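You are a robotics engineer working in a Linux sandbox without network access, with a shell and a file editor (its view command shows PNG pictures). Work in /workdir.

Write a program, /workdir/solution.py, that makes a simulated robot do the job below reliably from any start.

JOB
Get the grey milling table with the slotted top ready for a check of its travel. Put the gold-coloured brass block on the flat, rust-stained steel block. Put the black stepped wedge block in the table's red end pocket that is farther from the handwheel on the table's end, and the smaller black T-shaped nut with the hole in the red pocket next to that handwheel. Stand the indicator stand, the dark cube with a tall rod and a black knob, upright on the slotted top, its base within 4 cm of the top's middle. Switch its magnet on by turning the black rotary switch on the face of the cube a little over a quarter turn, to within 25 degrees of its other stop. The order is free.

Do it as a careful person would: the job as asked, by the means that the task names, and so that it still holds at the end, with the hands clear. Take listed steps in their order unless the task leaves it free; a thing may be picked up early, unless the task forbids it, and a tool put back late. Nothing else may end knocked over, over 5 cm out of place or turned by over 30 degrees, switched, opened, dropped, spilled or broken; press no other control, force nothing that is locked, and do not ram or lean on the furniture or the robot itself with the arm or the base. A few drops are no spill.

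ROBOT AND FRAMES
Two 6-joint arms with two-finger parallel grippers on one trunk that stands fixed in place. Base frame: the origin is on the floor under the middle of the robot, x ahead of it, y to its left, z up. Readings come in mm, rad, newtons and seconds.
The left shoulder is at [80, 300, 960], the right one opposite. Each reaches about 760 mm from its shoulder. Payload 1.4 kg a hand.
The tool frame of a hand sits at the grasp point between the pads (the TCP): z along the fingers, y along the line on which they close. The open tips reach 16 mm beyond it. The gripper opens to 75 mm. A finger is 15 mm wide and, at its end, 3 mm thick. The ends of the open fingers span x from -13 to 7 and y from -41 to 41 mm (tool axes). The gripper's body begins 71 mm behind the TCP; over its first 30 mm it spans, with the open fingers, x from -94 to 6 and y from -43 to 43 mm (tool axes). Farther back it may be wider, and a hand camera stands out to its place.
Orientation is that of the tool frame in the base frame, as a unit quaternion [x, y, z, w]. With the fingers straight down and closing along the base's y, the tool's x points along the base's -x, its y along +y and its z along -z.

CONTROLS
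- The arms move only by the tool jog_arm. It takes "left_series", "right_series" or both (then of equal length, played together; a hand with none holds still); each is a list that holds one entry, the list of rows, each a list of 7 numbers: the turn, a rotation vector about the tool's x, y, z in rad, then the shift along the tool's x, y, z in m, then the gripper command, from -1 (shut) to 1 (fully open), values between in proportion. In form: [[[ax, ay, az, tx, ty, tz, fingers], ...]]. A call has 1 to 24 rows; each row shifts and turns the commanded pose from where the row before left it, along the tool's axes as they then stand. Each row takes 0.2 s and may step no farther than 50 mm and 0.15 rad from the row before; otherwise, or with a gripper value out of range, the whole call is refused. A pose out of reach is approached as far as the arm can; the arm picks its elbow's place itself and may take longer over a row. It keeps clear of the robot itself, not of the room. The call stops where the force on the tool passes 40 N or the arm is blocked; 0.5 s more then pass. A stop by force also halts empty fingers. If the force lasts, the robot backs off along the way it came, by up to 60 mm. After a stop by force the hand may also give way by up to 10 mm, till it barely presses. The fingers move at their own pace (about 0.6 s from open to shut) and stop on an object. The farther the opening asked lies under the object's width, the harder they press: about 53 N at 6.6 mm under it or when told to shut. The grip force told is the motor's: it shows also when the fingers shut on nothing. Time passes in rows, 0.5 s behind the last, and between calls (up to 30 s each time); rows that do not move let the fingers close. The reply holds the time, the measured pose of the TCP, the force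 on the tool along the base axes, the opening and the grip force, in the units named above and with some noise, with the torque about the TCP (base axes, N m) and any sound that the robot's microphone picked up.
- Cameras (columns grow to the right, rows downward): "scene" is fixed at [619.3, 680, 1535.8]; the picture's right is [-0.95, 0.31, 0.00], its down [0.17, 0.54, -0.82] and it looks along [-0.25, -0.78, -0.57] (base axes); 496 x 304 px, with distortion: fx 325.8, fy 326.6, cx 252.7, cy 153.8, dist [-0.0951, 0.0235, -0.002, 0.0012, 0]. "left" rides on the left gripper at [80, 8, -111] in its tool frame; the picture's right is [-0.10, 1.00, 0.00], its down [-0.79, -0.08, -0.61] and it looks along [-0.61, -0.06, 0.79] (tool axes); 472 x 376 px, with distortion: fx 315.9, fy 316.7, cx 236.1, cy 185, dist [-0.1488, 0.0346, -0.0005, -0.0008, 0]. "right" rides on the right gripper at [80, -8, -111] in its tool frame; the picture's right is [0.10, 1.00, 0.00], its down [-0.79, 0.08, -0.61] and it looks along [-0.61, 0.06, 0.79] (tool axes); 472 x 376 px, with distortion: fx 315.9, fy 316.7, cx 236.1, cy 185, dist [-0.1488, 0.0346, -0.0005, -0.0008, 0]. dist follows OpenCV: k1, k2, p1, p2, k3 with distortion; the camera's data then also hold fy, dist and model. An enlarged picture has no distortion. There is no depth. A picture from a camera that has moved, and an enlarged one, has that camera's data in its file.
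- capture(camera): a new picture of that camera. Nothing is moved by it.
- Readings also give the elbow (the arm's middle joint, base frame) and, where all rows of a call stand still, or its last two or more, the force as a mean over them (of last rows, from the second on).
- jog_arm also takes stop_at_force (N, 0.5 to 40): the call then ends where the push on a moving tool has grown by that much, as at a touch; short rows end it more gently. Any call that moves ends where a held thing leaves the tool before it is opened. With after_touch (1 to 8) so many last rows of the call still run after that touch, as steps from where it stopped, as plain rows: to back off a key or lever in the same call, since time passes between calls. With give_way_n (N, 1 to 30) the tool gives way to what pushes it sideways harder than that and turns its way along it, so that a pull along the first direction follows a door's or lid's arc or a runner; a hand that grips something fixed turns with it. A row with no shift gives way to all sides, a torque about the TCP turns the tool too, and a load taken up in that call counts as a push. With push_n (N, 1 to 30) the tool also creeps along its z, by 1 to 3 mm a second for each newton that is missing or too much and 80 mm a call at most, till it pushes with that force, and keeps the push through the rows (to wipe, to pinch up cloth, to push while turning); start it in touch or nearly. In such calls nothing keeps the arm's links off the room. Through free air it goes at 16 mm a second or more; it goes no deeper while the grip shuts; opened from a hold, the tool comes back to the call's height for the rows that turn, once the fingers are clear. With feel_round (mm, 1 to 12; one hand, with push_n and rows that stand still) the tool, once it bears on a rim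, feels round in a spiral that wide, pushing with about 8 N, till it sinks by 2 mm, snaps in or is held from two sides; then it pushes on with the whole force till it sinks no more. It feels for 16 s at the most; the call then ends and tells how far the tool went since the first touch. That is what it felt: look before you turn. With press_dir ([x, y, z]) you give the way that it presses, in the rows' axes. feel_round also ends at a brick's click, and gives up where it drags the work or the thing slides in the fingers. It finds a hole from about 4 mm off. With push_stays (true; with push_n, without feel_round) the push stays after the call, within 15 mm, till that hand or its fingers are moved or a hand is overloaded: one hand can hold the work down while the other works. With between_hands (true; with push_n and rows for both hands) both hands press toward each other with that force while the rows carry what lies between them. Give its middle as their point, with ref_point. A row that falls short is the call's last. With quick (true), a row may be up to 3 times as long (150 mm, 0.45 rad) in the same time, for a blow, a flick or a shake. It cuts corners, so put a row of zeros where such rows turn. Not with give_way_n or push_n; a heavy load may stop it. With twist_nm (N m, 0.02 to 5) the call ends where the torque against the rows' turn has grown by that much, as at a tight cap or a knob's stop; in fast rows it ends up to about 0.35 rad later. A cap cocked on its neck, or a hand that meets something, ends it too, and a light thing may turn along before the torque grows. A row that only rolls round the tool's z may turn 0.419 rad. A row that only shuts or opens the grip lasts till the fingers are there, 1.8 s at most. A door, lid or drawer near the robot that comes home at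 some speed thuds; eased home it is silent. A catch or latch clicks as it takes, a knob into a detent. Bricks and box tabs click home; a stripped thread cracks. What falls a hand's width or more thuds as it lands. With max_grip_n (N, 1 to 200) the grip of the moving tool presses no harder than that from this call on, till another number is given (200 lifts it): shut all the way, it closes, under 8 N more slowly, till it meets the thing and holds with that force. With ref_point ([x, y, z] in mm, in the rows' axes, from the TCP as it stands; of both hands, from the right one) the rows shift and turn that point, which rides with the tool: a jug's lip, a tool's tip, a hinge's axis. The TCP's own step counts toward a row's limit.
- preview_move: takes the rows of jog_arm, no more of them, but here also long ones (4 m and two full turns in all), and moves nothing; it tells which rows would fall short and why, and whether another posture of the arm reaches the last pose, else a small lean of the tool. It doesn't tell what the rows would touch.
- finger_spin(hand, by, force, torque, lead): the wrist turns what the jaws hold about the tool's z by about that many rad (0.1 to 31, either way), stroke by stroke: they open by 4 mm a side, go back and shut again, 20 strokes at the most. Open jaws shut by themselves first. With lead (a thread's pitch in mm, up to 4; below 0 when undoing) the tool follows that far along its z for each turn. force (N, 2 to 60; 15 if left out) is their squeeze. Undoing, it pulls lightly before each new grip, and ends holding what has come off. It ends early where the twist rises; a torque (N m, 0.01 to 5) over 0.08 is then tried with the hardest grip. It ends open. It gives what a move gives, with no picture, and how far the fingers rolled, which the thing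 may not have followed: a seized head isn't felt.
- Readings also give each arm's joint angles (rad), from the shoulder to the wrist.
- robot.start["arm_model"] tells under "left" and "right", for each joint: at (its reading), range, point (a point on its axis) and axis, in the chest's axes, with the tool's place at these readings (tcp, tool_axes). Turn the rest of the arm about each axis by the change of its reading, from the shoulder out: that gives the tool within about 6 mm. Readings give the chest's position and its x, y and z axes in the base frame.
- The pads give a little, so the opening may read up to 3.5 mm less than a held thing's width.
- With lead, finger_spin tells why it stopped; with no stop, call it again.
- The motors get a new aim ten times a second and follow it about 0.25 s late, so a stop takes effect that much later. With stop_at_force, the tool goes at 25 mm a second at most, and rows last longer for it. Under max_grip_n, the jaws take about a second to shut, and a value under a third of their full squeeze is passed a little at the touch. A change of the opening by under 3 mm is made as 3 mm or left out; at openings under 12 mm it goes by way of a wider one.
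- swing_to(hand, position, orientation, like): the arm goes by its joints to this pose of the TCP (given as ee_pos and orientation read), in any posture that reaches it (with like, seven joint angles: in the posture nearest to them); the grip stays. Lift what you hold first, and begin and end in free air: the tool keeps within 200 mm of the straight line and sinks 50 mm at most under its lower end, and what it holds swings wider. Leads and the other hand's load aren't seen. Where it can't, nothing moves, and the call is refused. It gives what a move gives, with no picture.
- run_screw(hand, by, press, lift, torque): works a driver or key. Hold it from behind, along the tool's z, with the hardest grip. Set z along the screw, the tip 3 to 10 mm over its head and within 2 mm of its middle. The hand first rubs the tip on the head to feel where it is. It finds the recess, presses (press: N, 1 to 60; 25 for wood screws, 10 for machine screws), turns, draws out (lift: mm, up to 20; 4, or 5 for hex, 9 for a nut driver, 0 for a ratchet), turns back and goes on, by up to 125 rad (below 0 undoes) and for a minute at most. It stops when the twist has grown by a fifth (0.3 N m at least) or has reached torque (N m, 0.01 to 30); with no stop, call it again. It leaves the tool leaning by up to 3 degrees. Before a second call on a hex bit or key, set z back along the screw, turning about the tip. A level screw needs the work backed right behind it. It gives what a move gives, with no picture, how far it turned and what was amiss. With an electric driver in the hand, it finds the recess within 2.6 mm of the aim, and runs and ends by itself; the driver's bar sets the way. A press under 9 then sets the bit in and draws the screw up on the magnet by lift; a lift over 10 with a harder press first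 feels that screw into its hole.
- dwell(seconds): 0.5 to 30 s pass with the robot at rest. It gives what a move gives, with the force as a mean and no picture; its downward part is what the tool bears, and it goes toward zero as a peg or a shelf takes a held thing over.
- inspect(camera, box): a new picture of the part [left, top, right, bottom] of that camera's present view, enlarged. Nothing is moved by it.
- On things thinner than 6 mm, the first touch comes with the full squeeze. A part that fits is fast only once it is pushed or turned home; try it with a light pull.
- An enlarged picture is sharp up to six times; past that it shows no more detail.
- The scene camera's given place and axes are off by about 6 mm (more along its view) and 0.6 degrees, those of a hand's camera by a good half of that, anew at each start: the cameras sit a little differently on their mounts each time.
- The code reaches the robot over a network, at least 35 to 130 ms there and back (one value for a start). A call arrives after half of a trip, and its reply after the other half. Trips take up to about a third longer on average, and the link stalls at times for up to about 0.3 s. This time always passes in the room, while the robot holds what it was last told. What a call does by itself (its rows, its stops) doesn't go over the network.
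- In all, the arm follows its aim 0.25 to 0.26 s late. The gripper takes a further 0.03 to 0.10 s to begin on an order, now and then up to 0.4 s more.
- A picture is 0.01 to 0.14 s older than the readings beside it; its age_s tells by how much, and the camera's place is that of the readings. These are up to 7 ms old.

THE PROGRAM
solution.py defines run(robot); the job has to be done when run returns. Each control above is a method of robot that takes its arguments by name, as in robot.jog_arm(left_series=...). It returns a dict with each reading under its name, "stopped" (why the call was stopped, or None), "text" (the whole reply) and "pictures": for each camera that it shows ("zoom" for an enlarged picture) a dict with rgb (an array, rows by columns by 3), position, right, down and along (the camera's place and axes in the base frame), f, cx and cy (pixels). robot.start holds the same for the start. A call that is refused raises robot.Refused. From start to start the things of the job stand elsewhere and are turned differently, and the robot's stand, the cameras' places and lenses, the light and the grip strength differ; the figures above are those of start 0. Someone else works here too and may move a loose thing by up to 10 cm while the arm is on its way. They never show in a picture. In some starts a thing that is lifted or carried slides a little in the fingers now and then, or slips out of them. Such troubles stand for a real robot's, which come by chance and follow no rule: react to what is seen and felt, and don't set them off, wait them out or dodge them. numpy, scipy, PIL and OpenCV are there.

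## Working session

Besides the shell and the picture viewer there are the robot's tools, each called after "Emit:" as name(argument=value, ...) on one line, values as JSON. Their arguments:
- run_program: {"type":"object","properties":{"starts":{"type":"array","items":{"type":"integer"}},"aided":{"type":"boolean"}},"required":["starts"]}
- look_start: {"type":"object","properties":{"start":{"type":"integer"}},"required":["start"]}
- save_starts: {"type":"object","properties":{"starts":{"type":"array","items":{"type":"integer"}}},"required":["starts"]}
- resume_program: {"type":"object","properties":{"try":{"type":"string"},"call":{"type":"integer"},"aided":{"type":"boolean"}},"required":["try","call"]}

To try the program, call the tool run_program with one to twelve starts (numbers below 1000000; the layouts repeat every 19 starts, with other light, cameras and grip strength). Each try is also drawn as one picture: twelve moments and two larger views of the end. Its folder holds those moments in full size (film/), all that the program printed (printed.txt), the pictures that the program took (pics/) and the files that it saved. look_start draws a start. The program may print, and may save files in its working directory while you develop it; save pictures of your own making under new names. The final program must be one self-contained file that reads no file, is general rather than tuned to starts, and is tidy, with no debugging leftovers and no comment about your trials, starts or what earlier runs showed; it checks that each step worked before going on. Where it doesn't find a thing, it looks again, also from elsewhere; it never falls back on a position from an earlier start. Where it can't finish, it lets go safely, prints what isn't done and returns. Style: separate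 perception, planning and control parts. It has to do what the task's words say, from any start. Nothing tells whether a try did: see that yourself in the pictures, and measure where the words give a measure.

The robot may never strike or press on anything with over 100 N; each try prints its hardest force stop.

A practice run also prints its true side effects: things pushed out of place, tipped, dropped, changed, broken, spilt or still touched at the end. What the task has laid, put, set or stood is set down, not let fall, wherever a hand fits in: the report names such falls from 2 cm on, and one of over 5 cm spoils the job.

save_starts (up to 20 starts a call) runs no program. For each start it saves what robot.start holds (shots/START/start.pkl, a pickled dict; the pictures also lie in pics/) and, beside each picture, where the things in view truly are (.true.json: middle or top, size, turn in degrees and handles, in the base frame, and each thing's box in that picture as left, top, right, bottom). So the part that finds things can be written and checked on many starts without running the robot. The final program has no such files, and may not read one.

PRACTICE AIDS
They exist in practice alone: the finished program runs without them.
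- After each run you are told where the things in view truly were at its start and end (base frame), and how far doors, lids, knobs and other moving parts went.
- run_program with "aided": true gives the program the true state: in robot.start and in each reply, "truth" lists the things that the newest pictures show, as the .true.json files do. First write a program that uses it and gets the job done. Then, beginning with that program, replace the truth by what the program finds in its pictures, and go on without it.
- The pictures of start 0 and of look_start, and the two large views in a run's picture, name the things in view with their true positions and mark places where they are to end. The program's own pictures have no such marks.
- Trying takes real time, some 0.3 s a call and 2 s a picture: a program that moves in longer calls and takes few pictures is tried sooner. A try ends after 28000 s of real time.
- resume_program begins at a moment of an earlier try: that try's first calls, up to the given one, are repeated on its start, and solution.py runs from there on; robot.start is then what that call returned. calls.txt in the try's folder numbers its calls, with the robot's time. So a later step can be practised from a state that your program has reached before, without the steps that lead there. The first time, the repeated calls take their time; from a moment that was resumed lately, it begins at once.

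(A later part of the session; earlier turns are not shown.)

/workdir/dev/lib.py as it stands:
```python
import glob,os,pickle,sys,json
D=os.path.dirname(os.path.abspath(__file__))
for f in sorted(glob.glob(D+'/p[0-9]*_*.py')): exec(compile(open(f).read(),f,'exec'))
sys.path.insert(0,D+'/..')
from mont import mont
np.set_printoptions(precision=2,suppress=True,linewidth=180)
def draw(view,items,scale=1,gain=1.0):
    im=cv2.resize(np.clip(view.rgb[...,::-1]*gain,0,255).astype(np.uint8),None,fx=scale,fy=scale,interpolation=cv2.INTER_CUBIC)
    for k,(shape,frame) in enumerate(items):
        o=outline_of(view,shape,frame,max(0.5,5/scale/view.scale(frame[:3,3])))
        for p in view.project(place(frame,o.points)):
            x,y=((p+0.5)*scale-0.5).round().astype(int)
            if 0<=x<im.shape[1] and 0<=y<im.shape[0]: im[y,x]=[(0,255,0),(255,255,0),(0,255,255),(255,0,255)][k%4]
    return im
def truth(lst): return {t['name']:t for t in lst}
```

```bash
cd /workdir/dev; wc -l p*.py x_debug.py lib.py; cat mk.sh; cat p0_geom.py p1_shape.py p2_models.py
```

```text
   87 p0_geom.py
   98 p1_shape.py
  199 p2_models.py
   98 p3_view.py
  159 p4_fit.py
  306 p5_find.py
  212 p6_arm.py
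  226 p7_plan.py
  172 p8_hand.py
  368 p9_job.py
   89 x_debug.py
   15 lib.py
 2029 total
#!/bin/bash
cd /workdir/dev; cat p[0-9]_*.py "$@" > ../solution.py
import copy
from dataclasses import dataclass, field

import cv2
import numpy as np
from scipy.linalg import block_diag
from scipy.sparse.csgraph import dijkstra
from scipy.spatial import ConvexHull
from scipy.spatial.distance import cdist
from scipy.spatial.transform import Rotation

# Lengths are in mm, angles in rad, poses are 4x4 matrices.

X, Y, Z = np.eye(3)
DEG = np.pi / 180


class Failure(Exception):
    """A step did not work."""


# ---------------------------------------------------------------- geometry

def turn(vector):
    return cv2.Rodrigues(np.asarray(vector, float))[0]


def turn_vector(matrix):
    return Rotation.from_matrix(matrix[:3, :3]).as_rotvec()


def pose(position=(0, 0, 0), rotation=None):
    result = np.eye(4)
    result[:3, 3] = position
    if rotation is not None:
        result[:3, :3] = rotation
    return result


def level_pose(x, y, z, yaw=0.0):
    return pose((x, y, z), turn(Z * yaw))


def inverse(frame):
    return pose(-frame[:3, :3].T @ frame[:3, 3], frame[:3, :3].T)


def place(frame, points):
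    return np.asarray(points, float) @ frame[:3, :3].T + frame[:3, 3]


def nudged(frame, delta):
    """The frame shifted by delta[:3] and turned about its origin by delta[3:], in base axes."""
    return pose(frame[:3, 3] + delta[:3], turn(delta[3:]) @ frame[:3, :3])


def shifted(frame, offset):
    """The frame, or each of a stack of frames, moved by the offset in base axes."""
    result = np.array(frame)
    result[..., :3, 3] += offset
    return result


def difference(frame, reference):
    """The delta with which nudged(reference, delta) is the frame."""
    return np.r_[frame[:3, 3] - reference[:3, 3], turn_vector(frame[:3, :3] @ reference[:3, :3].T)]


def yaw_of(frame):
    return np.arctan2(frame[1, 0], frame[0, 0])


def wrap(angle, period=2 * np.pi):
    return (angle + period / 2) % period - period / 2


def unit(vector):
    return vector / np.maximum(np.linalg.norm(vector, axis=-1, keepdims=True), 1e-9)


def grid(*axes):
    return np.stack(np.meshgrid(*axes, indexing="ij"), -1).reshape(-1, len(axes))


def span(reach, step):
    count = int(np.ceil(reach / step - 1e-9))
    return np.arange(-count, count + 1) * step


# ---------------------------------------------------------------- shapes

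class Shape:
    """A rigid thing: its edges, for finding it, and convex solids, for what it hides."""

    def __init__(self):
        self.edges = []
        self.solids = []
        self.corners = np.zeros((0, 3))
        self._samples = {}

    def add_solid(self, corners):
        planes = ConvexHull(corners).equations
        self.solids.append(np.unique(planes.round(4), axis=0))
        self.corners = np.vstack([self.corners, corners])
        return self

    def add_edge(self, start, end, normal, other_normal, smooth=False):
        self.edges.append((np.array(start, float), np.array(end, float),
                           np.array(normal, float), np.array(other_normal, float), smooth))
        return self

    def add_prism(self, outline, low, high, frame=np.eye(4), smooth=False, solid=True, caps=(True, True)):
        """The counter-clockwise outline, drawn out along the frame's z from low to high."""
        outline = np.asarray(outline, float)
        ends = [place(frame, np.c_[outline, np.full(len(outline), z)]) for z in (low, high)]
        axis = frame[:3, 2]
        sides = unit(np.cross(np.roll(ends[0], -1, 0) - ends[0], axis))
        for i in range(len(outline)):
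            j = (i + 1) % len(outline)
            self.add_edge(ends[0][i], ends[1][i], sides[i - 1], sides[i], smooth)
            for end, sign, wanted in zip(ends, (-1, 1), caps):
                if wanted:
                    self.add_edge(end[i], end[j], sides[i], sign * axis)
        return self.add_solid(np.vstack(ends)) if solid else self

    def add_box(self, low, high, frame=np.eye(4), **options):
        outline = [(low[0], low[1]), (high[0], low[1]), (high[0], high[1]), (low[0], high[1])]
        return self.add_prism(outline, low[2], high[2], frame, **options)

    def add_cylinder(self, radius, low, high, frame=np.eye(4), sides=16, **options):
        angles = np.arange(sides) * 2 * np.pi / sides
        return self.add_prism(radius * np.c_[np.cos(angles), np.sin(angles)], low, high, frame,
                              smooth=True, **options)

    def add_loft(self, rings):
        """Convex pieces between successive rings of four corners; only the long edges count."""
        rings = np.asarray(rings, float)
        for first, second in zip(rings, rings[1:]):
            faces = unit(np.cross(np.roll(second, -1, 0) - first, second - np.roll(first, -1, 0)))
            faces *= np.sign(((first - np.mean([first, second], (0, 1))) * faces).sum(1, keepdims=True))
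            for i in range(4):
                self.add_edge(first[i], second[i], faces[i - 1], faces[i])
            self.add_solid(np.vstack([first, second]))
        return self

    def samples(self, spacing):
        """Points along the edges, with direction, both face normals and a flag for round faces."""
        spacing = round(spacing, 1)
        if spacing not in self._samples:
            rows, rest = [], 0.5
            for start, end, normal, other, smooth in self.edges:
                length = np.linalg.norm(end - start)
                count, rest = divmod(length / spacing + rest, 1)
                for part in (np.arange(count) + 0.5) / max(count, 1):
                    rows.append(np.r_[start + part * (end - start), (end - start) / length, normal, other, smooth])
            table = np.array(rows)
            self._samples[spacing] = (*np.split(table[:, :12], 4, axis=1), table[:, 12] > 0)
        return self._samples[spacing]

    def filling(self, count):
        """About that many points spread through the solids."""
        points = np.random.default_rng(0).uniform(self.corners.min(0), self.corners.max(0), (40 * count, 3))
        inside = np.any([(points @ planes[:, :3].T + planes[:, 3]).max(1) < -0.5 for planes in self.solids], 0)
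        return points[inside][:count]

    def hides(self, eye, points, margin=-0.2):
        """Which points lie behind the solids (grown by margin), seen from the eye. Own frame."""
        hidden = np.zeros(len(points), bool)
        for planes in self.solids:
            height = planes[:, :3] @ eye + planes[:, 3] - margin
            rate = (points - eye) @ planes[:, :3].T
            crossing = -height / np.where(np.abs(rate) < 1e-9, 1e-9, rate)
            enters = np.where(rate < 0, crossing, 0).max(1)
            leaves = np.where(rate >= 0, crossing, 1).min(1)
            hidden |= np.maximum(enters, 0) < np.minimum(leaves, 1)
        return hidden


def box_corners(low, high):
    return grid(*zip(low, high)).astype(float)


def axis_frame(origin, direction, across):
    """A frame at the origin whose z is the direction and whose x is across."""
    return pose(origin, np.c_[across, np.cross(direction, across), direction])


# The table's frame lies in the middle of its top; its end handwheel is toward -y.
TABLE_HALF = np.array([85.0, 225.0])
FAR_POCKET, NEAR_POCKET = (171.0, 213.0), (-213.0, -179.0)
POCKET_HALF, POCKET_DEPTH = 75.0, 16.0
SLOTS, SLOT_HALF = (-51.0, 0.0, 51.0), 6.0
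TABLE_HEIGHT = 97.0
SLOTTED_MIDDLE = np.array([0.0, -4.0, 0.0])


def table_shapes():
    """The rims of the red slots and pockets, and the outer edges of the top."""
    rims = Shape()
    near, far = NEAR_POCKET[1], FAR_POCKET[0]
    for x in SLOTS:
        for side in (-1, 1):
            rims.add_edge((x + side * SLOT_HALF, near, 0), (x + side * SLOT_HALF, far, 0), Z, -side * X)
    lands = np.r_[-POCKET_HALF, grid(SLOTS, (-SLOT_HALF, SLOT_HALF)).sum(1), POCKET_HALF].reshape(-1, 2)
    for inner, outer, way in ((near, NEAR_POCKET[0], -1), (far, FAR_POCKET[1], 1)):
        for low, high in lands:
            rims.add_edge((low, inner, 0), (high, inner, 0), Z, way * Y)
        rims.add_edge((7 - POCKET_HALF, outer, 0), (POCKET_HALF - 7, outer, 0), Z, -way * Y)
        for side in (-1, 1):
            rims.add_edge((side * POCKET_HALF, inner, 0), (side * POCKET_HALF, outer - 7 * way, 0), Z, -side * X)
    border = Shape().add_box((*-TABLE_HALF, -35), (*TABLE_HALF, 0), caps=(False, True))
    border.edges = [edge for edge in border.edges if edge[0][2] == edge[1][2]]
    return rims, border


TABLE_RIMS, TABLE_BORDER = table_shapes()
END_WHEEL = Shape().add_cylinder(44, -5, 5, axis_frame((0, -281, -23), Y, X), sides=24)
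TABLE_BOXES = [((-85, -225, -35), (85, 225, -POCKET_DEPTH)),
               ((-85, NEAR_POCKET[1], -35), (85, FAR_POCKET[0], 0)),
               ((-85, FAR_POCKET[1], -35), (85, 225, 0)), ((-85, -225, -35), (85, NEAR_POCKET[0], 0)),
               ((-85, -225, -35), (-POCKET_HALF, 225, 0)), ((POCKET_HALF, -225, -35), (85, 225, 0))]
TABLE_SHAPE = Shape()
for table_box in TABLE_BOXES:
    TABLE_SHAPE.add_solid(box_corners(*table_box))

SIDEWAYS = axis_frame((0, 0, 0), -Y, X)   # outlines in x and z, drawn out along y
LENGTHWAYS = axis_frame((0, 0, 0), X, Y)  # outlines in y and z, drawn out along x

# Each loose thing has its frame in the middle of its underside.
BRASS_SHAPE = Shape().add_box((-12.5, -25, 0), (12.5, 25, 25))
STEEL_HEIGHT = 20.0
STEEL_SHAPE = Shape().add_box((-35, -25, 0), (35, 25, STEEL_HEIGHT))


def wedge_shape():
    """Six steps that rise toward -x."""
    shape, outline = Shape(), [(-16, 0)]
    for step in range(6):
        x = 16 - 5 * step
        outline += [(x, 5 * step), (x, 5 * step + 5)]
        shape.add_solid(box_corners((-16, -12.5, 5 * step), (x, 12.5, 5 * step + 5)))
    return shape.add_prism([*outline, (-16, 30)], -12.5, 12.5, SIDEWAYS, solid=False)


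def nut_shape():
    half = [(9, 0), (9, 7), (5.8, 7), (5.8, 14)]
    shape = Shape().add_prism([*half, *[(-y, z) for y, z in half[::-1]]], -11, 11, LENGTHWAYS, solid=False)
    shape.add_solid(box_corners((-11, -9, 0), (11, 9, 7)))
    return shape.add_solid(box_corners((-11, -5.8, 7), (11, 5.8, 14)))


WEDGE_SHAPE, NUT_SHAPE = wedge_shape(), nut_shape()

# The stand's switch is on its -y face and its clamp knob points to +x.
STAND_HEIGHT, ROD_RADIUS = 225.0, 6.0
SWITCH = axis_frame((0, -30, 26), Y, X)      # z points into the cube, y down
SWITCH_OFF, SWITCH_TRAVEL = -50 * DEG, 100 * DEG     # the blade's angle from upright, clockwise
BLADE_THICKNESS, BLADE_FOOT, BLADE_TOP = 8.0, 4.0, 14.0


def stand_shape():
    shape = Shape().add_box((-24, -30, 0), (24, 30, 55))
    shape.add_cylinder(ROD_RADIUS, 58, STAND_HEIGHT, caps=(False, True))
    shape.add_cylinder(9.5, 55, 58, sides=6)
    shape.add_cylinder(10, 121, 143)
    shape.add_cylinder(18.5, 23, 33, axis_frame((0, 2, 132), X, Y))
    shape.add_cylinder(6, -27, -9, axis_frame((0, 2, 132), X, Y), caps=(True, False))
    shape.add_cylinder(5, 104, 143, pose((-4, 14.5, 0)), caps=(False, True))
    shape.add_box((-10, 9, 72), (2, 21, 104))
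    shape.add_cylinder(15.5, -BLADE_FOOT, 0, SWITCH)
    return shape


STAND_SHAPE = stand_shape()
BLADE_SHAPE = Shape().add_prism([(-2.5, -16), (2.5, -16), (4, 0), (2.5, 16), (-2.5, 16), (-4, 0)],
                                -BLADE_TOP, -BLADE_FOOT)


def blade_pose(stand, turned):
    return stand @ SWITCH @ level_pose(0, 0, 0, SWITCH_OFF + turned)


FULL_OPENING, TIP = 75.0, 15.5
# Cuts through a finger: the tool's z, its least and greatest x, and its thickness.
FINGER_CUTS = np.array([[15.5, -5.5, 5.3, 2.8], [6, -14.6, 5.3, 4.8], [-10, -25.7, 6.6, 6.3],
                        [-25, -34.7, 8.3, 10], [-45, -50, 10.3, 16.2], [-58, -64, 11.5, 20]])
PALM_SHAPE = Shape().add_solid(box_corners((-94, -66, -100), (12, 66, -57)))


def fingers_shape(opening):
    shape = Shape()
    for side in (-1, 1):
        pad = side * opening / 2
        rings = [[(low, pad, z), (high, pad, z), (high, pad + side * thick, z), (low, pad + side * thick, z)]
                 for z, low, high, thick in FINGER_CUTS]
        shape.add_loft(rings[:-1]).add_solid(np.vstack(rings[-2:]))
        shape.add_edge(rings[0][0], rings[0][1], Z, -side * Y).add_edge(rings[0][1], rings[0][2], Z, X)
    return shape


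# ---------------------------------------------------------------- the things of the job

def redness(rgb):
    red, green, blue = np.moveaxis(rgb, -1, 0)
    return np.clip((red - np.maximum(green, blue) - np.abs(green - blue)) / (red + 20), 0, 0.45)


def blackness(rgb):
    return np.clip(1.5 - redness(rgb) / 0.12, 0, 1) * np.clip((140 - rgb.mean(-1)) / 60, 0, 1)


def goldness(rgb):
    red, green, blue = np.moveaxis(rgb, -1, 0)
    return np.clip((np.minimum(red, green) - blue) / (green + 20) / 0.12 - 0.8, 0, 1)


def paleness(rgb):
    return np.clip(rgb.max(-1) / 45, 0, 1)


@dataclass
class Grip:
    """A way to hold a thing, in its own frame."""
    axis: np.ndarray       # the line on which the fingers close
    centre: tuple
    width: float
    depth: float           # how far the tips reach past the centre
    lowest: float = 2.5    # the least height of the tips over what the thing rests on
    cost: float = 0.0


@dataclass(eq=False)
class Thing:
    name: str
    shape: Shape
    edges: str             # the kind of its edges in a picture
    clear: float           # the strength from which they count as seen
    colour: object         # for each pixel, how well it suits the thing, from 0 to 1
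    period: float          # the turn after which it looks the same
    grips: list = ()
    tips: list = ()        # turns that lay it on another face
    boxes: list = None     # what it fills, as low and high corners
    tilts: tuple = tuple(np.r_[-10:36:7.5, 39:64:3] * DEG)
    skews: tuple = (0, -12, 12, -24, 24)     # degrees by which the jaws may stand askew to its faces
    frame: np.ndarray = None     # where it is, once found
    rest: np.ndarray = None      # how it lies: frame = a level pose on its support @ rest

    def __post_init__(self):
        self.boxes = self.boxes or [(self.shape.corners.min(0), self.shape.corners.max(0))]
        self.filling = self.shape.filling(40)
        self.rests = [np.eye(4)]
        for tip in self.tips:
            corners = self.shape.corners @ turn(tip).T
            low, high = corners.min(0), corners.max(0)
            self.rests.append(pose(-np.r_[(low + high)[:2] / 2, low[2]], turn(tip)))

    @property
    def foot(self):
        return self.frame @ inverse(self.rest)

    def corners(self, frame):
        return place(frame, self.shape.corners)


def job_things():
    """The brass block, the steel block, the wedge, the nut and the stand."""
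    quarter = np.pi / 2
    brass = Thing("brass block", BRASS_SHAPE, "any", 0.03, goldness, np.pi, tips=[X * quarter], grips=[
        Grip(X, (0, 0, 12.5), 25, 7), Grip(Y, (0, 0, 12.5), 50, 7, cost=0.7), Grip(Z, (0, 0, 12.5), 25, 7),
        *[Grip(X, (0, y, 15), 25, 7, cost=1.5) for y in (-10, 10)]])
    steel = Thing("steel block", STEEL_SHAPE, "any", 0.03, paleness, np.pi)
    wedge = Thing("wedge block", WEDGE_SHAPE, "dark", 0.03, blackness, 2 * np.pi,
                  tips=[X * quarter, -X * quarter, -Y * quarter], grips=[
        Grip(Y, (-6, 0, 16), 25, 7), Grip(X, (-7.5, 0, 18), 17, 3, lowest=16, cost=2.0),
        Grip(Z, (-12.5, 0, 15), 30, 5, cost=1.0)])
    nut = Thing("T-nut", NUT_SHAPE, "dark", 0.03, blackness, np.pi, tips=[X * np.pi, Y * quarter], grips=[
        Grip(Y, (0, 0, 6), 18, 3), Grip(X, (0, 0, 8), 22, 3, lowest=4), Grip(Z, (0, 0, 7), 14, 5)])
    stand = Thing("indicator stand", STAND_SHAPE, "any", 0.012, blackness, 2 * np.pi,
                  tilts=tuple(np.arange(55, 96, 10) * DEG), skews=(0,),
                  grips=[Grip(turn(Z * yaw)[0], (0, 0, 182), 12, 16) for yaw in np.arange(0, 180, 10) * DEG],
                  boxes=[((-24, -30, 0), (24, 30, 55)), ((-14, -44, 12), (14, -30, 40)),
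                         ((-10, -10, 55), (10, 21, 143)), ((-27, -17, 113), (33, 21, 151)),
                         ((-6, -6, 143), (6, 6, STAND_HEIGHT))])
    return brass, steel, wedge, nut, stand
```

```bash
cd /workdir/dev; cat p3_view.py p4_fit.py
```

```text
# ---------------------------------------------------------------- perception: pictures and edges

class View:
    """One picture with its camera. The pose starts as told and is improved by fitting."""

    def __init__(self, picture):
        self.rgb = np.ascontiguousarray(picture["rgb"])
        axes = np.c_[picture["right"], picture["down"], picture["along"]]
        self.told = pose(picture["position"], Rotation.from_matrix(axes).as_matrix())
        self.pose = self.told.copy()
        self.focal = np.array([picture["f"], picture.get("fy", picture["f"])], float)
        self.centre = np.array([picture["cx"], picture["cy"]], float) - 0.5
        self.dist = np.array(picture.get("dist", np.zeros(5)), float)
        self.size = np.array(self.rgb.shape[1::-1])
        self.smooth = cv2.GaussianBlur(self.rgb.astype(np.float32), (0, 0), 0.7)
        self.fixtures = []     # shapes that ride with the camera, each with its pose in the camera's frame
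        self.maps = {}

    def project(self, points, camera=None):
        """Pixels of base-frame points; points far outside the view land far outside the picture."""
        local = place(inverse(self.pose if camera is None else camera), points)
        depth = np.maximum(local[..., 2], 1e-3)
        x, y = local[..., 0] / depth, local[..., 1] / depth
        if self.dist.any():
            k1, k2, p1, p2, k3 = self.dist
            r2 = np.minimum(x * x + y * y, 1.6)
            radial = 1 + r2 * (k1 + r2 * (k2 + r2 * k3))
            x, y = (x * radial + 2 * p1 * x * y + p2 * (r2 + 2 * x * x),
                    y * radial + 2 * p2 * x * y + p1 * (r2 + 2 * y * y))
        return np.stack([x, y], -1) * self.focal + self.centre

    def rays(self, pixels):
        """Base-frame directions through the pixels."""
        flat = (np.reshape(pixels, (-1, 1, 2)) - self.centre) / self.focal
        flat = cv2.undistortPoints(flat, np.eye(3), self.dist)[:, 0]
        return unit(np.c_[flat, np.ones(len(flat))]) @ self.pose[:3, :3].T

    def on_plane(self, pixels, height):
        rays = self.rays(pixels)
        return self.pose[:3, 3] + rays * (height - self.pose[2, 3]) / np.minimum(rays[:, 2:], -1e-3)

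    def contains(self, pixels, border=3):
        return ((pixels >= border) & (pixels < self.size - border)).all(-1)

    def scale(self, point):
        """Pixels a millimetre at that point."""
        return self.focal[0] / np.linalg.norm(point - self.pose[:3, 3])

    def sees(self, points, blockers=(), margin=1.5):
        seen = self.contains(self.project(points))
        for shape, frame in [*[(shape, self.pose @ frame) for shape, frame in self.fixtures], *blockers]:
            back = inverse(frame)
            seen[seen] = ~shape.hides(place(back, self.pose[:3, 3]), place(back, points[seen]), margin)
        return seen


def lookup(image, pixels):
    """The image's interpolated values at the pixels; zero outside."""
    flat = np.clip(pixels, -1e4, 1e4).reshape(-1, 2).astype(np.float32)
    padded = np.vstack([flat, np.zeros((1024 - len(flat) % 1024, 2), np.float32)]).reshape(-1, 1024, 2)
    values = cv2.remap(image, padded, None, cv2.INTER_LINEAR)
    return values.reshape(-1, *image.shape[2:])[:len(flat)].reshape(*pixels.shape[:-1], *image.shape[2:])


@dataclass
class Outline:
    """The edge points of a shape that a view shows."""
    points: np.ndarray     # in the shape's frame
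    normals: np.ndarray    # in the picture; they point away from the first face that is seen
    outer: np.ndarray      # whether the point is on a silhouette
    weights: np.ndarray    # less for inner edges and where edges crowd together; their sum is 1


def outline_of(view, shape, frame, spacing, blockers=()):
    points, along, first, second, smooth = shape.samples(spacing)
    eye = place(inverse(frame), view.pose[:3, 3])
    sight = unit(eye - points)
    facing = [(normal * sight).sum(1) > 0.02 for normal in (first, second)]
    brink = facing[0] != facing[1]
    keep = np.where(smooth, brink, facing[0] | facing[1]) & (np.abs((along * sight).sum(1)) < 0.97)
    keep[keep] = ~shape.hides(eye, points[keep])
    keep[keep] = view.sees(place(frame, points[keep]), blockers)
    front = np.where(facing[0][:, None], first, second)[keep]
    back = np.where(facing[0][:, None], second, first)[keep]
    points, along, sight, brink = points[keep], along[keep], sight[keep], brink[keep]
    away = unit(back - front * (back * front).sum(1, keepdims=True))
    across = unit(np.cross(along, sight))
    across *= np.sign((across * away).sum(1, keepdims=True))
    outer = brink & ~shape.hides(eye, eye + 2 * (points + across - eye), 0)
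    pixels = view.project(place(frame, points))
    normals = unit(view.project(place(frame, points + along)) - pixels)[:, ::-1] * [1, -1]
    normals *= np.sign(((view.project(place(frame, points + across)) - pixels) * normals).sum(1, keepdims=True))
    reach = max(0.7 * spacing * view.scale(frame[:3, 3]), 2.5)
    crowding = np.exp(-0.5 * (cdist(pixels, pixels) / reach) ** 2).sum(1)
    weights = np.select([outer, brink & bool(shape.solids)], [1, 0.15], 0.5 if shape.solids else 1) / crowding
    return Outline(points, normals, outer, weights / max(weights.sum(), 1e-9))


RIM_COLOUR = np.array([-0.5, 1.5, 0.0], np.float32)


def edge_strength(kind, slopes, outer):
    """How much the relative colour slopes across an edge look like that kind of edge."""
    if kind == "rim":
        return np.maximum(-slopes @ RIM_COLOUR, 0)
    size = np.sqrt((slopes * slopes).mean(-1))
    if kind == "dark":
        return np.where(outer, np.maximum(np.maximum(slopes[..., 1], slopes[..., 0] - slopes[..., 1]), 0), size)
    return size


@dataclass
class Target:
    """A shape in a view. Both poses are functions of the fitted parameters."""
    view: View
    shape: Shape
    frame: object
    camera: object
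    kind: str = "any"
    clear: float = 0.03       # the strength from which an edge counts as seen
    blockers: list = field(default_factory=list)
    background: tuple = None  # pixels and normals of edges that are there without the shape


def match_edges(target, parameters, width):
    """For each visible edge point: the best edge of the picture within width pixels across it."""
    view, frame = target.view, target.frame(parameters)
    view.pose = target.camera(parameters)
    spacing = np.clip(4 / view.scale(frame[:3, 3]), 1.0, 4.0)
    outline = outline_of(view, target.shape, frame, spacing, target.blockers)
    pixels, normals = view.project(place(frame, outline.points)), outline.normals
    steps = np.arange(-width - 2, width + 3)
    taps = (pixels[:, None, None] + steps[:, None, None] * normals[:, None, None]
            + np.arange(-2, 3)[:, None] * (normals[:, ::-1] * [1, -1])[:, None, None])
    colours = lookup(view.smooth, np.clip(taps, 0, view.size - 1)).mean(2)
    slopes = (colours[:, 2:] - colours[:, :-2]) / 2 / (colours.mean((1, 2))[:, None, None] + 20)
    strength = edge_strength(target.kind, slopes, outline.outer[:, None])
    before, at, after = strength[:, :-2], strength[:, 1:-1], strength[:, 2:]
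    steps = steps[2:-2]
    merit = at / (at + target.clear) * np.exp(-0.5 * (steps / width) ** 2) * ((at >= before) & (at > after))
    best = (np.arange(len(merit)), merit.argmax(1))
    before, at, after = before[best], at[best], after[best]
    offset = steps[best[1]] + np.clip(0.5 * (before - after) / np.minimum(before - 2 * at + after, -1e-6), -1, 1)
    weight = at ** 2 / (at ** 2 + target.clear ** 2) * (merit[best] > 0)
    shares = outline.weights
    if target.background is not None:
        known, known_normals = target.background
        alike = (cdist(pixels, known) < 3.5) & (np.abs(normals @ known_normals.T) > 0.94)
        shares = shares * np.where(alike.any(1), 0.1, 1)
        shares /= max(shares.sum(), 0.5)
    return outline.points, normals, pixels + offset[:, None] * normals, weight * shares


@dataclass
class Fit:
    parameters: np.ndarray
    covariance: np.ndarray
    support: list     # for each target, the share of its visible edges that the picture bears out
    counts: list      # for each target, the number of its visible edge points


EDGE_NOISE = 1.5      # pixels; generous, because neighbouring edge points err alike


def fit_edges(targets, prior, start=None, widths=(6, 4, 3, 2)):
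    """Robust least squares on edge distances. The prior has mean zero and that covariance."""
    firmness, probe = np.linalg.inv(prior), np.diag(np.sqrt(np.diag(prior)) * 1e-3)
    parameters = np.zeros(len(prior)) if start is None else np.array(start, float)

    def distances(values):
        return np.concatenate([((t.view.project(place(t.frame(values), points), t.camera(values)) - found)
                                * normals).sum(1) for t, (points, normals, found, _) in zip(targets, matches)])

    for width in widths:
        matches = [match_edges(target, parameters, width) for target in targets]
        strength = np.concatenate([match[3] * len(match[3]) for match in matches])
        errors = distances(parameters)
        slopes = np.stack([(distances(parameters + step) - errors) / step.sum() for step in probe], 1)
        change = np.zeros(len(prior))
        for tolerance in np.geomspace(width, max(width / 4, 0.6), 6):
            weights = strength / (1 + ((errors + slopes @ change) / tolerance) ** 2) ** 2 / EDGE_NOISE ** 2
            normal = slopes.T @ (slopes * weights[:, None]) + firmness
            change = -np.linalg.solve(normal, slopes.T @ (weights * errors) + firmness @ parameters)
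        parameters = parameters + change
    counts = [len(match[3]) for match in matches]
    support = []
    for target, match, errors in zip(targets, matches, np.split(distances(parameters), np.cumsum(counts)[:-1])):
        target.view.pose = target.camera(parameters)
        tolerance = np.clip(0.8 * target.view.scale(target.frame(parameters)[:3, 3]), 1.2, 1.8)
        support.append((match[3] / (1 + (errors / tolerance) ** 4)).sum())
    return Fit(parameters, np.linalg.inv(normal), support, counts)


DIRECTIONS = 16


def edge_maps(view, kind, clear, blur):
    """For inner and silhouette edges and each direction: how edge-like every pixel is, from 0 to 1."""
    if (kind, clear) not in view.maps:
        image = cv2.GaussianBlur(view.smooth, (0, 0), 0.6)
        level = cv2.GaussianBlur(view.smooth.mean(2), (0, 0), 4)[..., None] + 20
        across, down = (cv2.Sobel(image, -1, *order) / 8 / level for order in ((1, 0), (0, 1)))
        angles = (np.arange(DIRECTIONS) * 2 * np.pi / DIRECTIONS).astype(np.float32)
        slopes = [across * np.cos(angle) + down * np.sin(angle) for angle in angles]
        sideways = np.roll([edge_strength("any", slope, False) for slope in slopes], DIRECTIONS // 4, 0)
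        strength = np.array([[edge_strength(kind, slope, outer) for slope in slopes] for outer in (False, True)])
        strength = np.maximum(strength - sideways, 0) ** 2
        view.maps[kind, clear] = np.pad(strength / (strength + np.float32(clear) ** 2), ((0, 0), (0, 0), (1, 1), (1, 1)))
    maps = view.maps[kind, clear]
    blurred = np.array([cv2.GaussianBlur(layer, (0, 0), blur) for layer in maps.reshape(-1, *maps.shape[2:])])
    blurred[:, [0, -1]], blurred[:, :, [0, -1]] = 0, 0
    return blurred


def edge_response(maps, outline, pixels):
    """The mean edge response for each of a stack of placements of the outline's points in the picture."""
    layers, rows, columns = maps.shape
    angles = np.arctan2(outline.normals[:, 1], outline.normals[:, 0])
    layer = np.round(angles * DIRECTIONS / (2 * np.pi)).astype(int) % DIRECTIONS + DIRECTIONS * outline.outer
    column, row = (np.clip(pixels[..., i] + 1.5, 0, size - 1).astype(np.int32) for i, size in enumerate((columns, rows)))
    return maps.ravel()[(layer * rows + row) * columns + column] @ outline.weights.astype(np.float32)


def search_edges(target, prior, tries=4000):
    """Random search, from coarse to fine, for the parameters that lay the target's edges on the picture's."""
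    view, zero, root = target.view, np.zeros(len(prior)), np.linalg.cholesky(prior)
    view.pose = target.camera(zero)
    frame = target.frame(zero)
    spacing = np.clip(7 / view.scale(frame[:3, 3]), 1.5, 10.0)
    outline = outline_of(view, target.shape, frame, spacing, target.blockers)
    if not len(outline.points):
        return zero
    pixels = np.array([view.project(place(target.frame(values), outline.points), target.camera(values))
                       for values in (zero, *root.T / 100)])
    slopes = (pixels[1:] - pixels[0]) * 100
    across = (slopes * outline.normals).sum(-1)
    firmness = across @ across.T / len(outline.points)
    random, best, spread = np.random.default_rng(0), zero[None], 1.3 * np.eye(len(prior))
    for blur in [blur for blur in (6.0, 3.0) if np.trace(firmness) > (2 * blur) ** 2] + [1.5, 1.5]:
        samples = best[random.integers(len(best), size=tries)] + random.normal(size=(tries, len(prior))) @ spread.T
        response = edge_response(edge_maps(view, target.kind, target.clear, blur), outline,
                                 pixels[0] + np.tensordot(samples, slopes, 1))
        best = samples[np.argsort(0.004 * (samples ** 2).sum(1) - response / (response.max() + 1e-9))[:40]]
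        spread = np.linalg.cholesky(np.linalg.inv(4 * np.eye(len(prior)) + len(prior) * firmness / blur ** 2))
    return root @ best[0]


def locate(targets, prior):
    """Searches for the first target and then fits all of them."""
    return fit_edges(targets, prior, search_edges(targets[0], prior))


def spreads(*values):
    """The covariance of independent parameters with these standard deviations."""
    return np.diag(np.square(np.hstack(values)))
```

```bash
cd /workdir/dev; cat p5_find.py
```

```text
# ---------------------------------------------------------------- perception: finding the table

def table_pattern(points):
    """1 on the red slots and pockets, 0 on the rest of the top, not a number beside it."""
    x, y = points[..., 0], points[..., 1]
    pockets = (np.abs(x) < POCKET_HALF) & (np.abs(y) > FAR_POCKET[0] + 4) & (np.abs(y) < FAR_POCKET[1])
    slots = (np.abs(x[..., None] - SLOTS).min(-1) < SLOT_HALF) & (np.abs(y) < FAR_POCKET[1])
    return np.where((np.abs(x) < TABLE_HALF[0]) & (np.abs(y) < TABLE_HALF[1]), pockets + 0.5 * (slots & ~pockets), np.nan)


def guess_table(view):
    """The level pose within reach at which the picture shows the table's red pattern best."""
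    cell, red = 6.0, cv2.GaussianBlur(redness(view.smooth), (0, 0), 0.7)
    ahead, across, near = np.arange(150, 950, cell), span(700, cell), span(240, cell)
    floors = [np.c_[grid(ahead, across), np.full(len(ahead) * len(across), z)] for z in range(800, 1160, 40)]
    plans = [lookup(red, view.project(floor)).reshape(len(ahead), -1) for floor in floors]
    best = (-np.inf, None)
    for yaw in np.arange(-90, 90, 4) * DEG:
        pattern = table_pattern(grid(near, near) @ turn(Z * yaw)[:2, :2]).reshape(len(near), -1)
        pattern = np.nan_to_num(pattern - np.nanmean(pattern)).astype(np.float32)
        for floor, plan in zip(floors, plans):
            response = cv2.filter2D(plan, -1, pattern / np.linalg.norm(pattern), borderType=cv2.BORDER_CONSTANT)
            if response.max() > best[0]:
                best = (response.max(), level_pose(*floor[response.argmax()], yaw))
    return best[1]


def table_targets(views, table, camera, blockers=()):
    """The rims in each view, and then the border in each."""
    return [Target(view, shape, table, camera, kind, 0.05, blockers)
            for shape, kind in ((TABLE_RIMS, "rim"), (TABLE_BORDER, "any")) for view in views]


def moved(frame, change):
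    """The frame shifted by change[:3] and turned about the upright by change[3]."""
    return nudged(frame, np.r_[change[:3], 0, 0, change[3]])


# ---------------------------------------------------------------- perception: finding things

@dataclass
class Area:
    """A level rectangle on which a thing may rest."""
    frame: np.ndarray
    half: tuple

    def spots(self, step):
        flat = grid(span(self.half[0], step), span(self.half[1], step))
        return place(self.frame, np.c_[flat, np.zeros(len(flat))])

    def corners(self, border, height):
        reach = np.add(self.half, border)
        return place(self.frame, box_corners((*-reach, 0), (*reach, height)))


@dataclass
class Sighting:
    frame: np.ndarray
    rest: np.ndarray
    quality: float     # from 0 to 1


NOTHING = Sighting(None, None, 0.0)


def better(*sightings):
    return max(sightings, key=lambda sighting: sighting.quality)


def guess_places(view, thing, rests, area, taken, count):
    """The placements in the area whose outlines suit the picture best, apart from the taken spots."""
    scale = view.scale(area.frame[:3, 3])
    spots = area.spots(max(2.2 / scale, 1.0))
    spots = spots[view.contains(view.project(spots), -10)]
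    for spot, radius in taken:
        spots = spots[np.linalg.norm(spots - spot, axis=1) > radius]
    if not len(spots):
        return []
    maps, colour, guesses = edge_maps(view, thing.edges, thing.clear, 1.5), thing.colour(view.smooth), []
    height = np.ptp(thing.shape.corners, axis=0).min() / 2
    core = lookup(cv2.blur(colour, (5, 5)), view.project(spots + Z * height))
    spots = spots[core >= min(0.3, core.max())]
    middle = spots[np.linalg.norm(spots - spots.mean(0), axis=1).argmin()]
    spacing = sum(np.ptp(thing.shape.corners, axis=0)) / 25
    for rest in rests:
        for yaw in np.arange(0, thing.period, 10 * DEG):
            frame = level_pose(*middle, yaw) @ rest
            outline = outline_of(view, thing.shape, frame, spacing)
            edges, inside = (view.project(place(frame, points) + (spots - middle)[:, None])
                             for points in (outline.points, thing.filling))
            response = edge_response(maps, outline, edges) * lookup(colour, inside).mean(1) ** 2
            guesses.append(Sighting(shifted(frame, spots[response.argmax()] - middle), rest, response.max()))
    chosen = []
    for guess in sorted(guesses, key=lambda guess: -guess.quality):
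        changes = [difference(guess.frame, other.frame) for other in chosen]
        if all(np.linalg.norm(change[:3]) > 12 or np.linalg.norm(change[3:]) > 25 * DEG for change in changes):
            chosen.append(guess)
    return chosen[:count]


def quality_of(view, thing, frame, support, blockers):
    """The support of the thing's edges, lessened where its colour is wrong or little of it is in view."""
    points = place(frame, thing.filling)
    seen = view.sees(points, blockers, -0.5)
    if not seen.any():
        return 0.0
    colour = thing.colour(lookup(view.smooth, view.project(points[seen]))).mean()
    return support * min(colour / 0.9, 1) * min(seen.mean() / 0.4, 1)


def table_edges(view, table):
    """The pixels and normals of the table's own edges."""
    pixels, normals = [], []
    for shape in (TABLE_RIMS, TABLE_BORDER):
        outline = outline_of(view, shape, table, 2.0)
        pixels.append(view.project(place(table, outline.points)))
        normals.append(outline.normals)
    return np.vstack(pixels), np.vstack(normals)


def refine(view, thing, guess, blockers, background):
    """The guess, fitted to the picture."""
    camera = view.pose
    target = Target(view, thing.shape, lambda change: moved(guess.frame, change), lambda _: camera,
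                    thing.edges, thing.clear, blockers, background)
    fit = fit_edges([target], spreads(4, 4, 0.7, 8 * DEG), widths=(4, 3, 2))
    frame = target.frame(fit.parameters)
    return Sighting(frame, guess.rest, quality_of(view, thing, frame, fit.support[0], blockers))


def best_sighting(scene, view, thing, rests, area):
    guesses = guess_places(view, thing, rests, area, scene.taken(thing), 5)
    blockers, background = scene.blockers(thing), table_edges(view, scene.table)
    return better(NOTHING, *[refine(view, thing, guess, blockers, background) for guess in guesses])


class SceneCamera:
    """The fixed camera. Its pose and the table's are fitted together and set the frame of all else."""

    def __init__(self, robot):
        self.robot = robot
        self.overview = None

    def zoom(self, points):
        """An enlarged picture that holds the points."""
        overview = self.overview
        pixels = np.clip(overview.project(points), 0, overview.size)
        low, high = pixels.min(0), pixels.max(0)
        size = np.ceil(np.clip(((high - low + 4) / overview.size).max(), 1 / 6, 1) * overview.size)
        corner = np.clip(np.round((low + high - size) / 2), 0, overview.size - size)
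        reply = self.robot.inspect(camera="scene", box=[int(value) for value in (*corner, *(corner + size))])
        view = View(reply["pictures"]["zoom"])
        view.pose = overview.pose @ inverse(overview.told) @ view.told
        return view

    def find_table(self):
        self.overview = View(self.robot.capture(camera="scene")["pictures"]["scene"])
        told, guess = self.overview.told, guess_table(self.overview)
        view = self.zoom(place(guess, box_corners((-90, -300, -20), (90, 300, 0))))
        options = []
        for ends in (guess, guess @ level_pose(0, 0, 0, np.pi)):
            targets = table_targets([view], lambda change: moved(ends, change), lambda _: told)
            fit = locate(targets, spreads(20, 20, 25, 2.5 * DEG))
            table = moved(ends, fit.parameters)
            wheel = Target(view, END_WHEEL, lambda shift: shifted(table, shift), lambda _: told)
            options.append((fit.support[0] + 0.5 * locate([wheel], spreads(2, 2, 2)).support[0], table))
        table = max(options, key=lambda option: option[0])[1]
        views = [self.zoom(Area(table @ pose(Y * y), (85, 75)).corners(8, 5)) for y in (-150, 0, 150)]
        targets = table_targets(views, lambda change: moved(table, change[6:]), lambda change: nudged(told, change[:6]))
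        prior = spreads([6] * 3, [0.6 * DEG] * 3, [20] * 3, 2 * DEG)
        fit = fit_edges(targets, prior, widths=(12, 8, 6, 4, 3, 2))
        if np.mean(fit.support[:3]) < 0.5:
            raise Failure("the milling table was not found")
        self.overview.pose = nudged(told, fit.parameters[:6])
        return moved(table, fit.parameters[6:])


SURE, LIKELY = 0.6, 0.45     # qualities of a sighting


class Scene:
    """What is known of the table and the things, and the search for them with the fixed camera."""

    def __init__(self, robot):
        self.camera = SceneCamera(robot)
        self.table = None
        self.brass, self.steel, self.wedge, self.nut, self.stand = job_things()
        self.things = [self.stand, self.steel, self.brass, self.wedge, self.nut]
        self.switch_turned = None
        self.pictures = {}

    def others(self, thing):
        return [other for other in self.things if other is not thing and other.frame is not None]

    def blockers(self, thing):
        return [(TABLE_SHAPE, self.table), *[(other.shape, other.frame) for other in self.others(thing)]]

    def taken(self, thing):
        return [(other.foot[:3, 3], 18) for other in self.others(thing)]

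    def area(self, x, y, z, *half):
        return Area(self.table @ pose((x, y, z)), half)

    def areas(self, thing):
        """Where the thing may be: the likelier areas, and the rest."""
        top = [self.area(0, y, 0, 85, 75) for y in (-150, 0, 150)]
        pockets = [self.area(0, np.mean(pocket), -POCKET_DEPTH, 65, 12) for pocket in (FAR_POCKET, NEAR_POCKET)]
        beside = [self.area(x, y, -TABLE_HEIGHT, 90, 90) for x, y in grid((-75, 105), (295, 475))]
        around = [self.area(x, y, -TABLE_HEIGHT, *half) for x, y, *half in (
            (-75, 655, 90, 90), (105, 655, 90, 90), (-115, 140, 40, 70), (-115, -140, 40, 70),
            (160, 100, 80, 105), (160, -110, 80, 105))]
        if thing is self.steel or thing is self.stand:
            return beside, top + around
        if self.steel.frame is not None:
            pockets.append(Area(self.steel.frame @ pose(Z * STEEL_HEIGHT), (30, 22)))
        return top + pockets, beside + around

    def picture_of(self, area):
        key = tuple(area.frame[:3, 3].round())
        if key not in self.pictures:
            on_bench = area.frame[2, 3] < self.table[2, 3] - TABLE_HEIGHT + 5
            self.pictures[key] = self.camera.zoom(area.corners(20, 150 if on_bench else 30))
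        self.pictures[key].maps.clear()
        return self.pictures[key]

    def examine(self, thing, frame, rest):
        """A close look at the place where the thing seems to be."""
        foot = frame @ inverse(rest)
        view = self.camera.zoom(np.vstack([thing.corners(frame), Area(foot, (0, 0)).corners(45, 0)]))
        return best_sighting(self, view, thing, [rest], Area(foot, (8, 8)))

    def search(self, thing):
        likelier, rest = self.areas(thing)
        best = NOTHING
        for areas, rests in ((likelier, thing.rests[:1]), (likelier, thing.rests[1:]), (rest, thing.rests)):
            if best.quality < SURE and rests:
                sightings = [best_sighting(self, self.picture_of(area), thing, rests, area) for area in areas]
                sightings.sort(key=lambda sighting: -sighting.quality)
                for sighting in sightings[:2]:
                    if sighting.quality > max(0.25, best.quality - 0.2):
                        best = better(best, self.examine(thing, sighting.frame, sighting.rest))
        return best

    def survey(self):
        """Checks that the things are where they were last seen, and searches for those that are not."""
        self.pictures = {}
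        if self.table is None:
            self.table = self.camera.find_table()
        checks = [NOTHING if thing.frame is None else self.examine(thing, thing.frame, thing.rest)
                  for thing in self.things]
        for thing, check in zip(self.things, checks):
            thing.frame = check.frame if check.quality > SURE else None
        for thing, check in zip(self.things, checks):
            if thing.frame is None:
                sighting = better(check, self.search(thing))
                if sighting.quality > LIKELY:
                    thing.frame, thing.rest = sighting.frame, sighting.rest


# ---------------------------------------------------------------- perception: the hand cameras

def hand_fixtures(mount, opening):
    return [(fingers_shape(opening), inverse(mount)), (PALM_SHAPE, inverse(mount))]


def measure_mount(view, tool, opening):
    """The camera's true pose in the tool's frame, from the fingers in its picture; None if they are unclear."""
    told = inverse(tool) @ view.told
    target = Target(view, fingers_shape(opening), lambda _: np.eye(4), lambda change: nudged(told, change),
                    blockers=[(PALM_SHAPE, np.eye(4))])
    fit = locate([target], spreads([3.5] * 3, [0.005] * 3))
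    return nudged(told, fit.parameters) if fit.support[0] > 0.55 else None


def fit_camera(view, doubt, table, blockers):
    """The correction of a hand camera's pose that the table's rims call for; None if they are unclear."""
    expected = view.pose
    fit = locate(table_targets([view], lambda _: table, lambda change: nudged(expected, change), blockers), doubt)
    view.pose = expected
    return fit if fit.counts[0] > 50 and fit.support[0] > 0.55 else None


def fit_thing(view, doubt, thing, frame, blockers):
    """The camera's pose and the thing's, fitted together."""
    expected = view.pose
    target = Target(view, thing.shape, lambda change: moved(frame, change[6:]),
                    lambda change: nudged(expected, change[:6]), thing.edges, thing.clear, blockers)
    fit = locate([target], block_diag(doubt, spreads(4, 4, 0.5, 5 * DEG)))
    frame = target.frame(fit.parameters)
    sighting = Sighting(frame, thing.rest, quality_of(view, thing, frame, fit.support[0], blockers))
    view.pose = expected
    return fit, sighting


def fit_switch(view, stand):
    """How far the switch is turned, the stand's pose corrected by the blade's place, and the edges' support."""
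    camera, options = view.pose, []
    for guess in np.arange(0, SWITCH_TRAVEL + 0.1, 12.5 * DEG):
        target = Target(view, BLADE_SHAPE, lambda change: blade_pose(shifted(stand, change[:3]), guess + change[3]),
                        lambda _: camera, "any", 0.02)
        fit = fit_edges([target], spreads(1, 1, 1, 8 * DEG))
        options.append((fit.support[0], guess + fit.parameters[3], shifted(stand, fit.parameters[:3])))
    support, turned, stand = max(options, key=lambda option: option[0])
    return turned, stand, support
```

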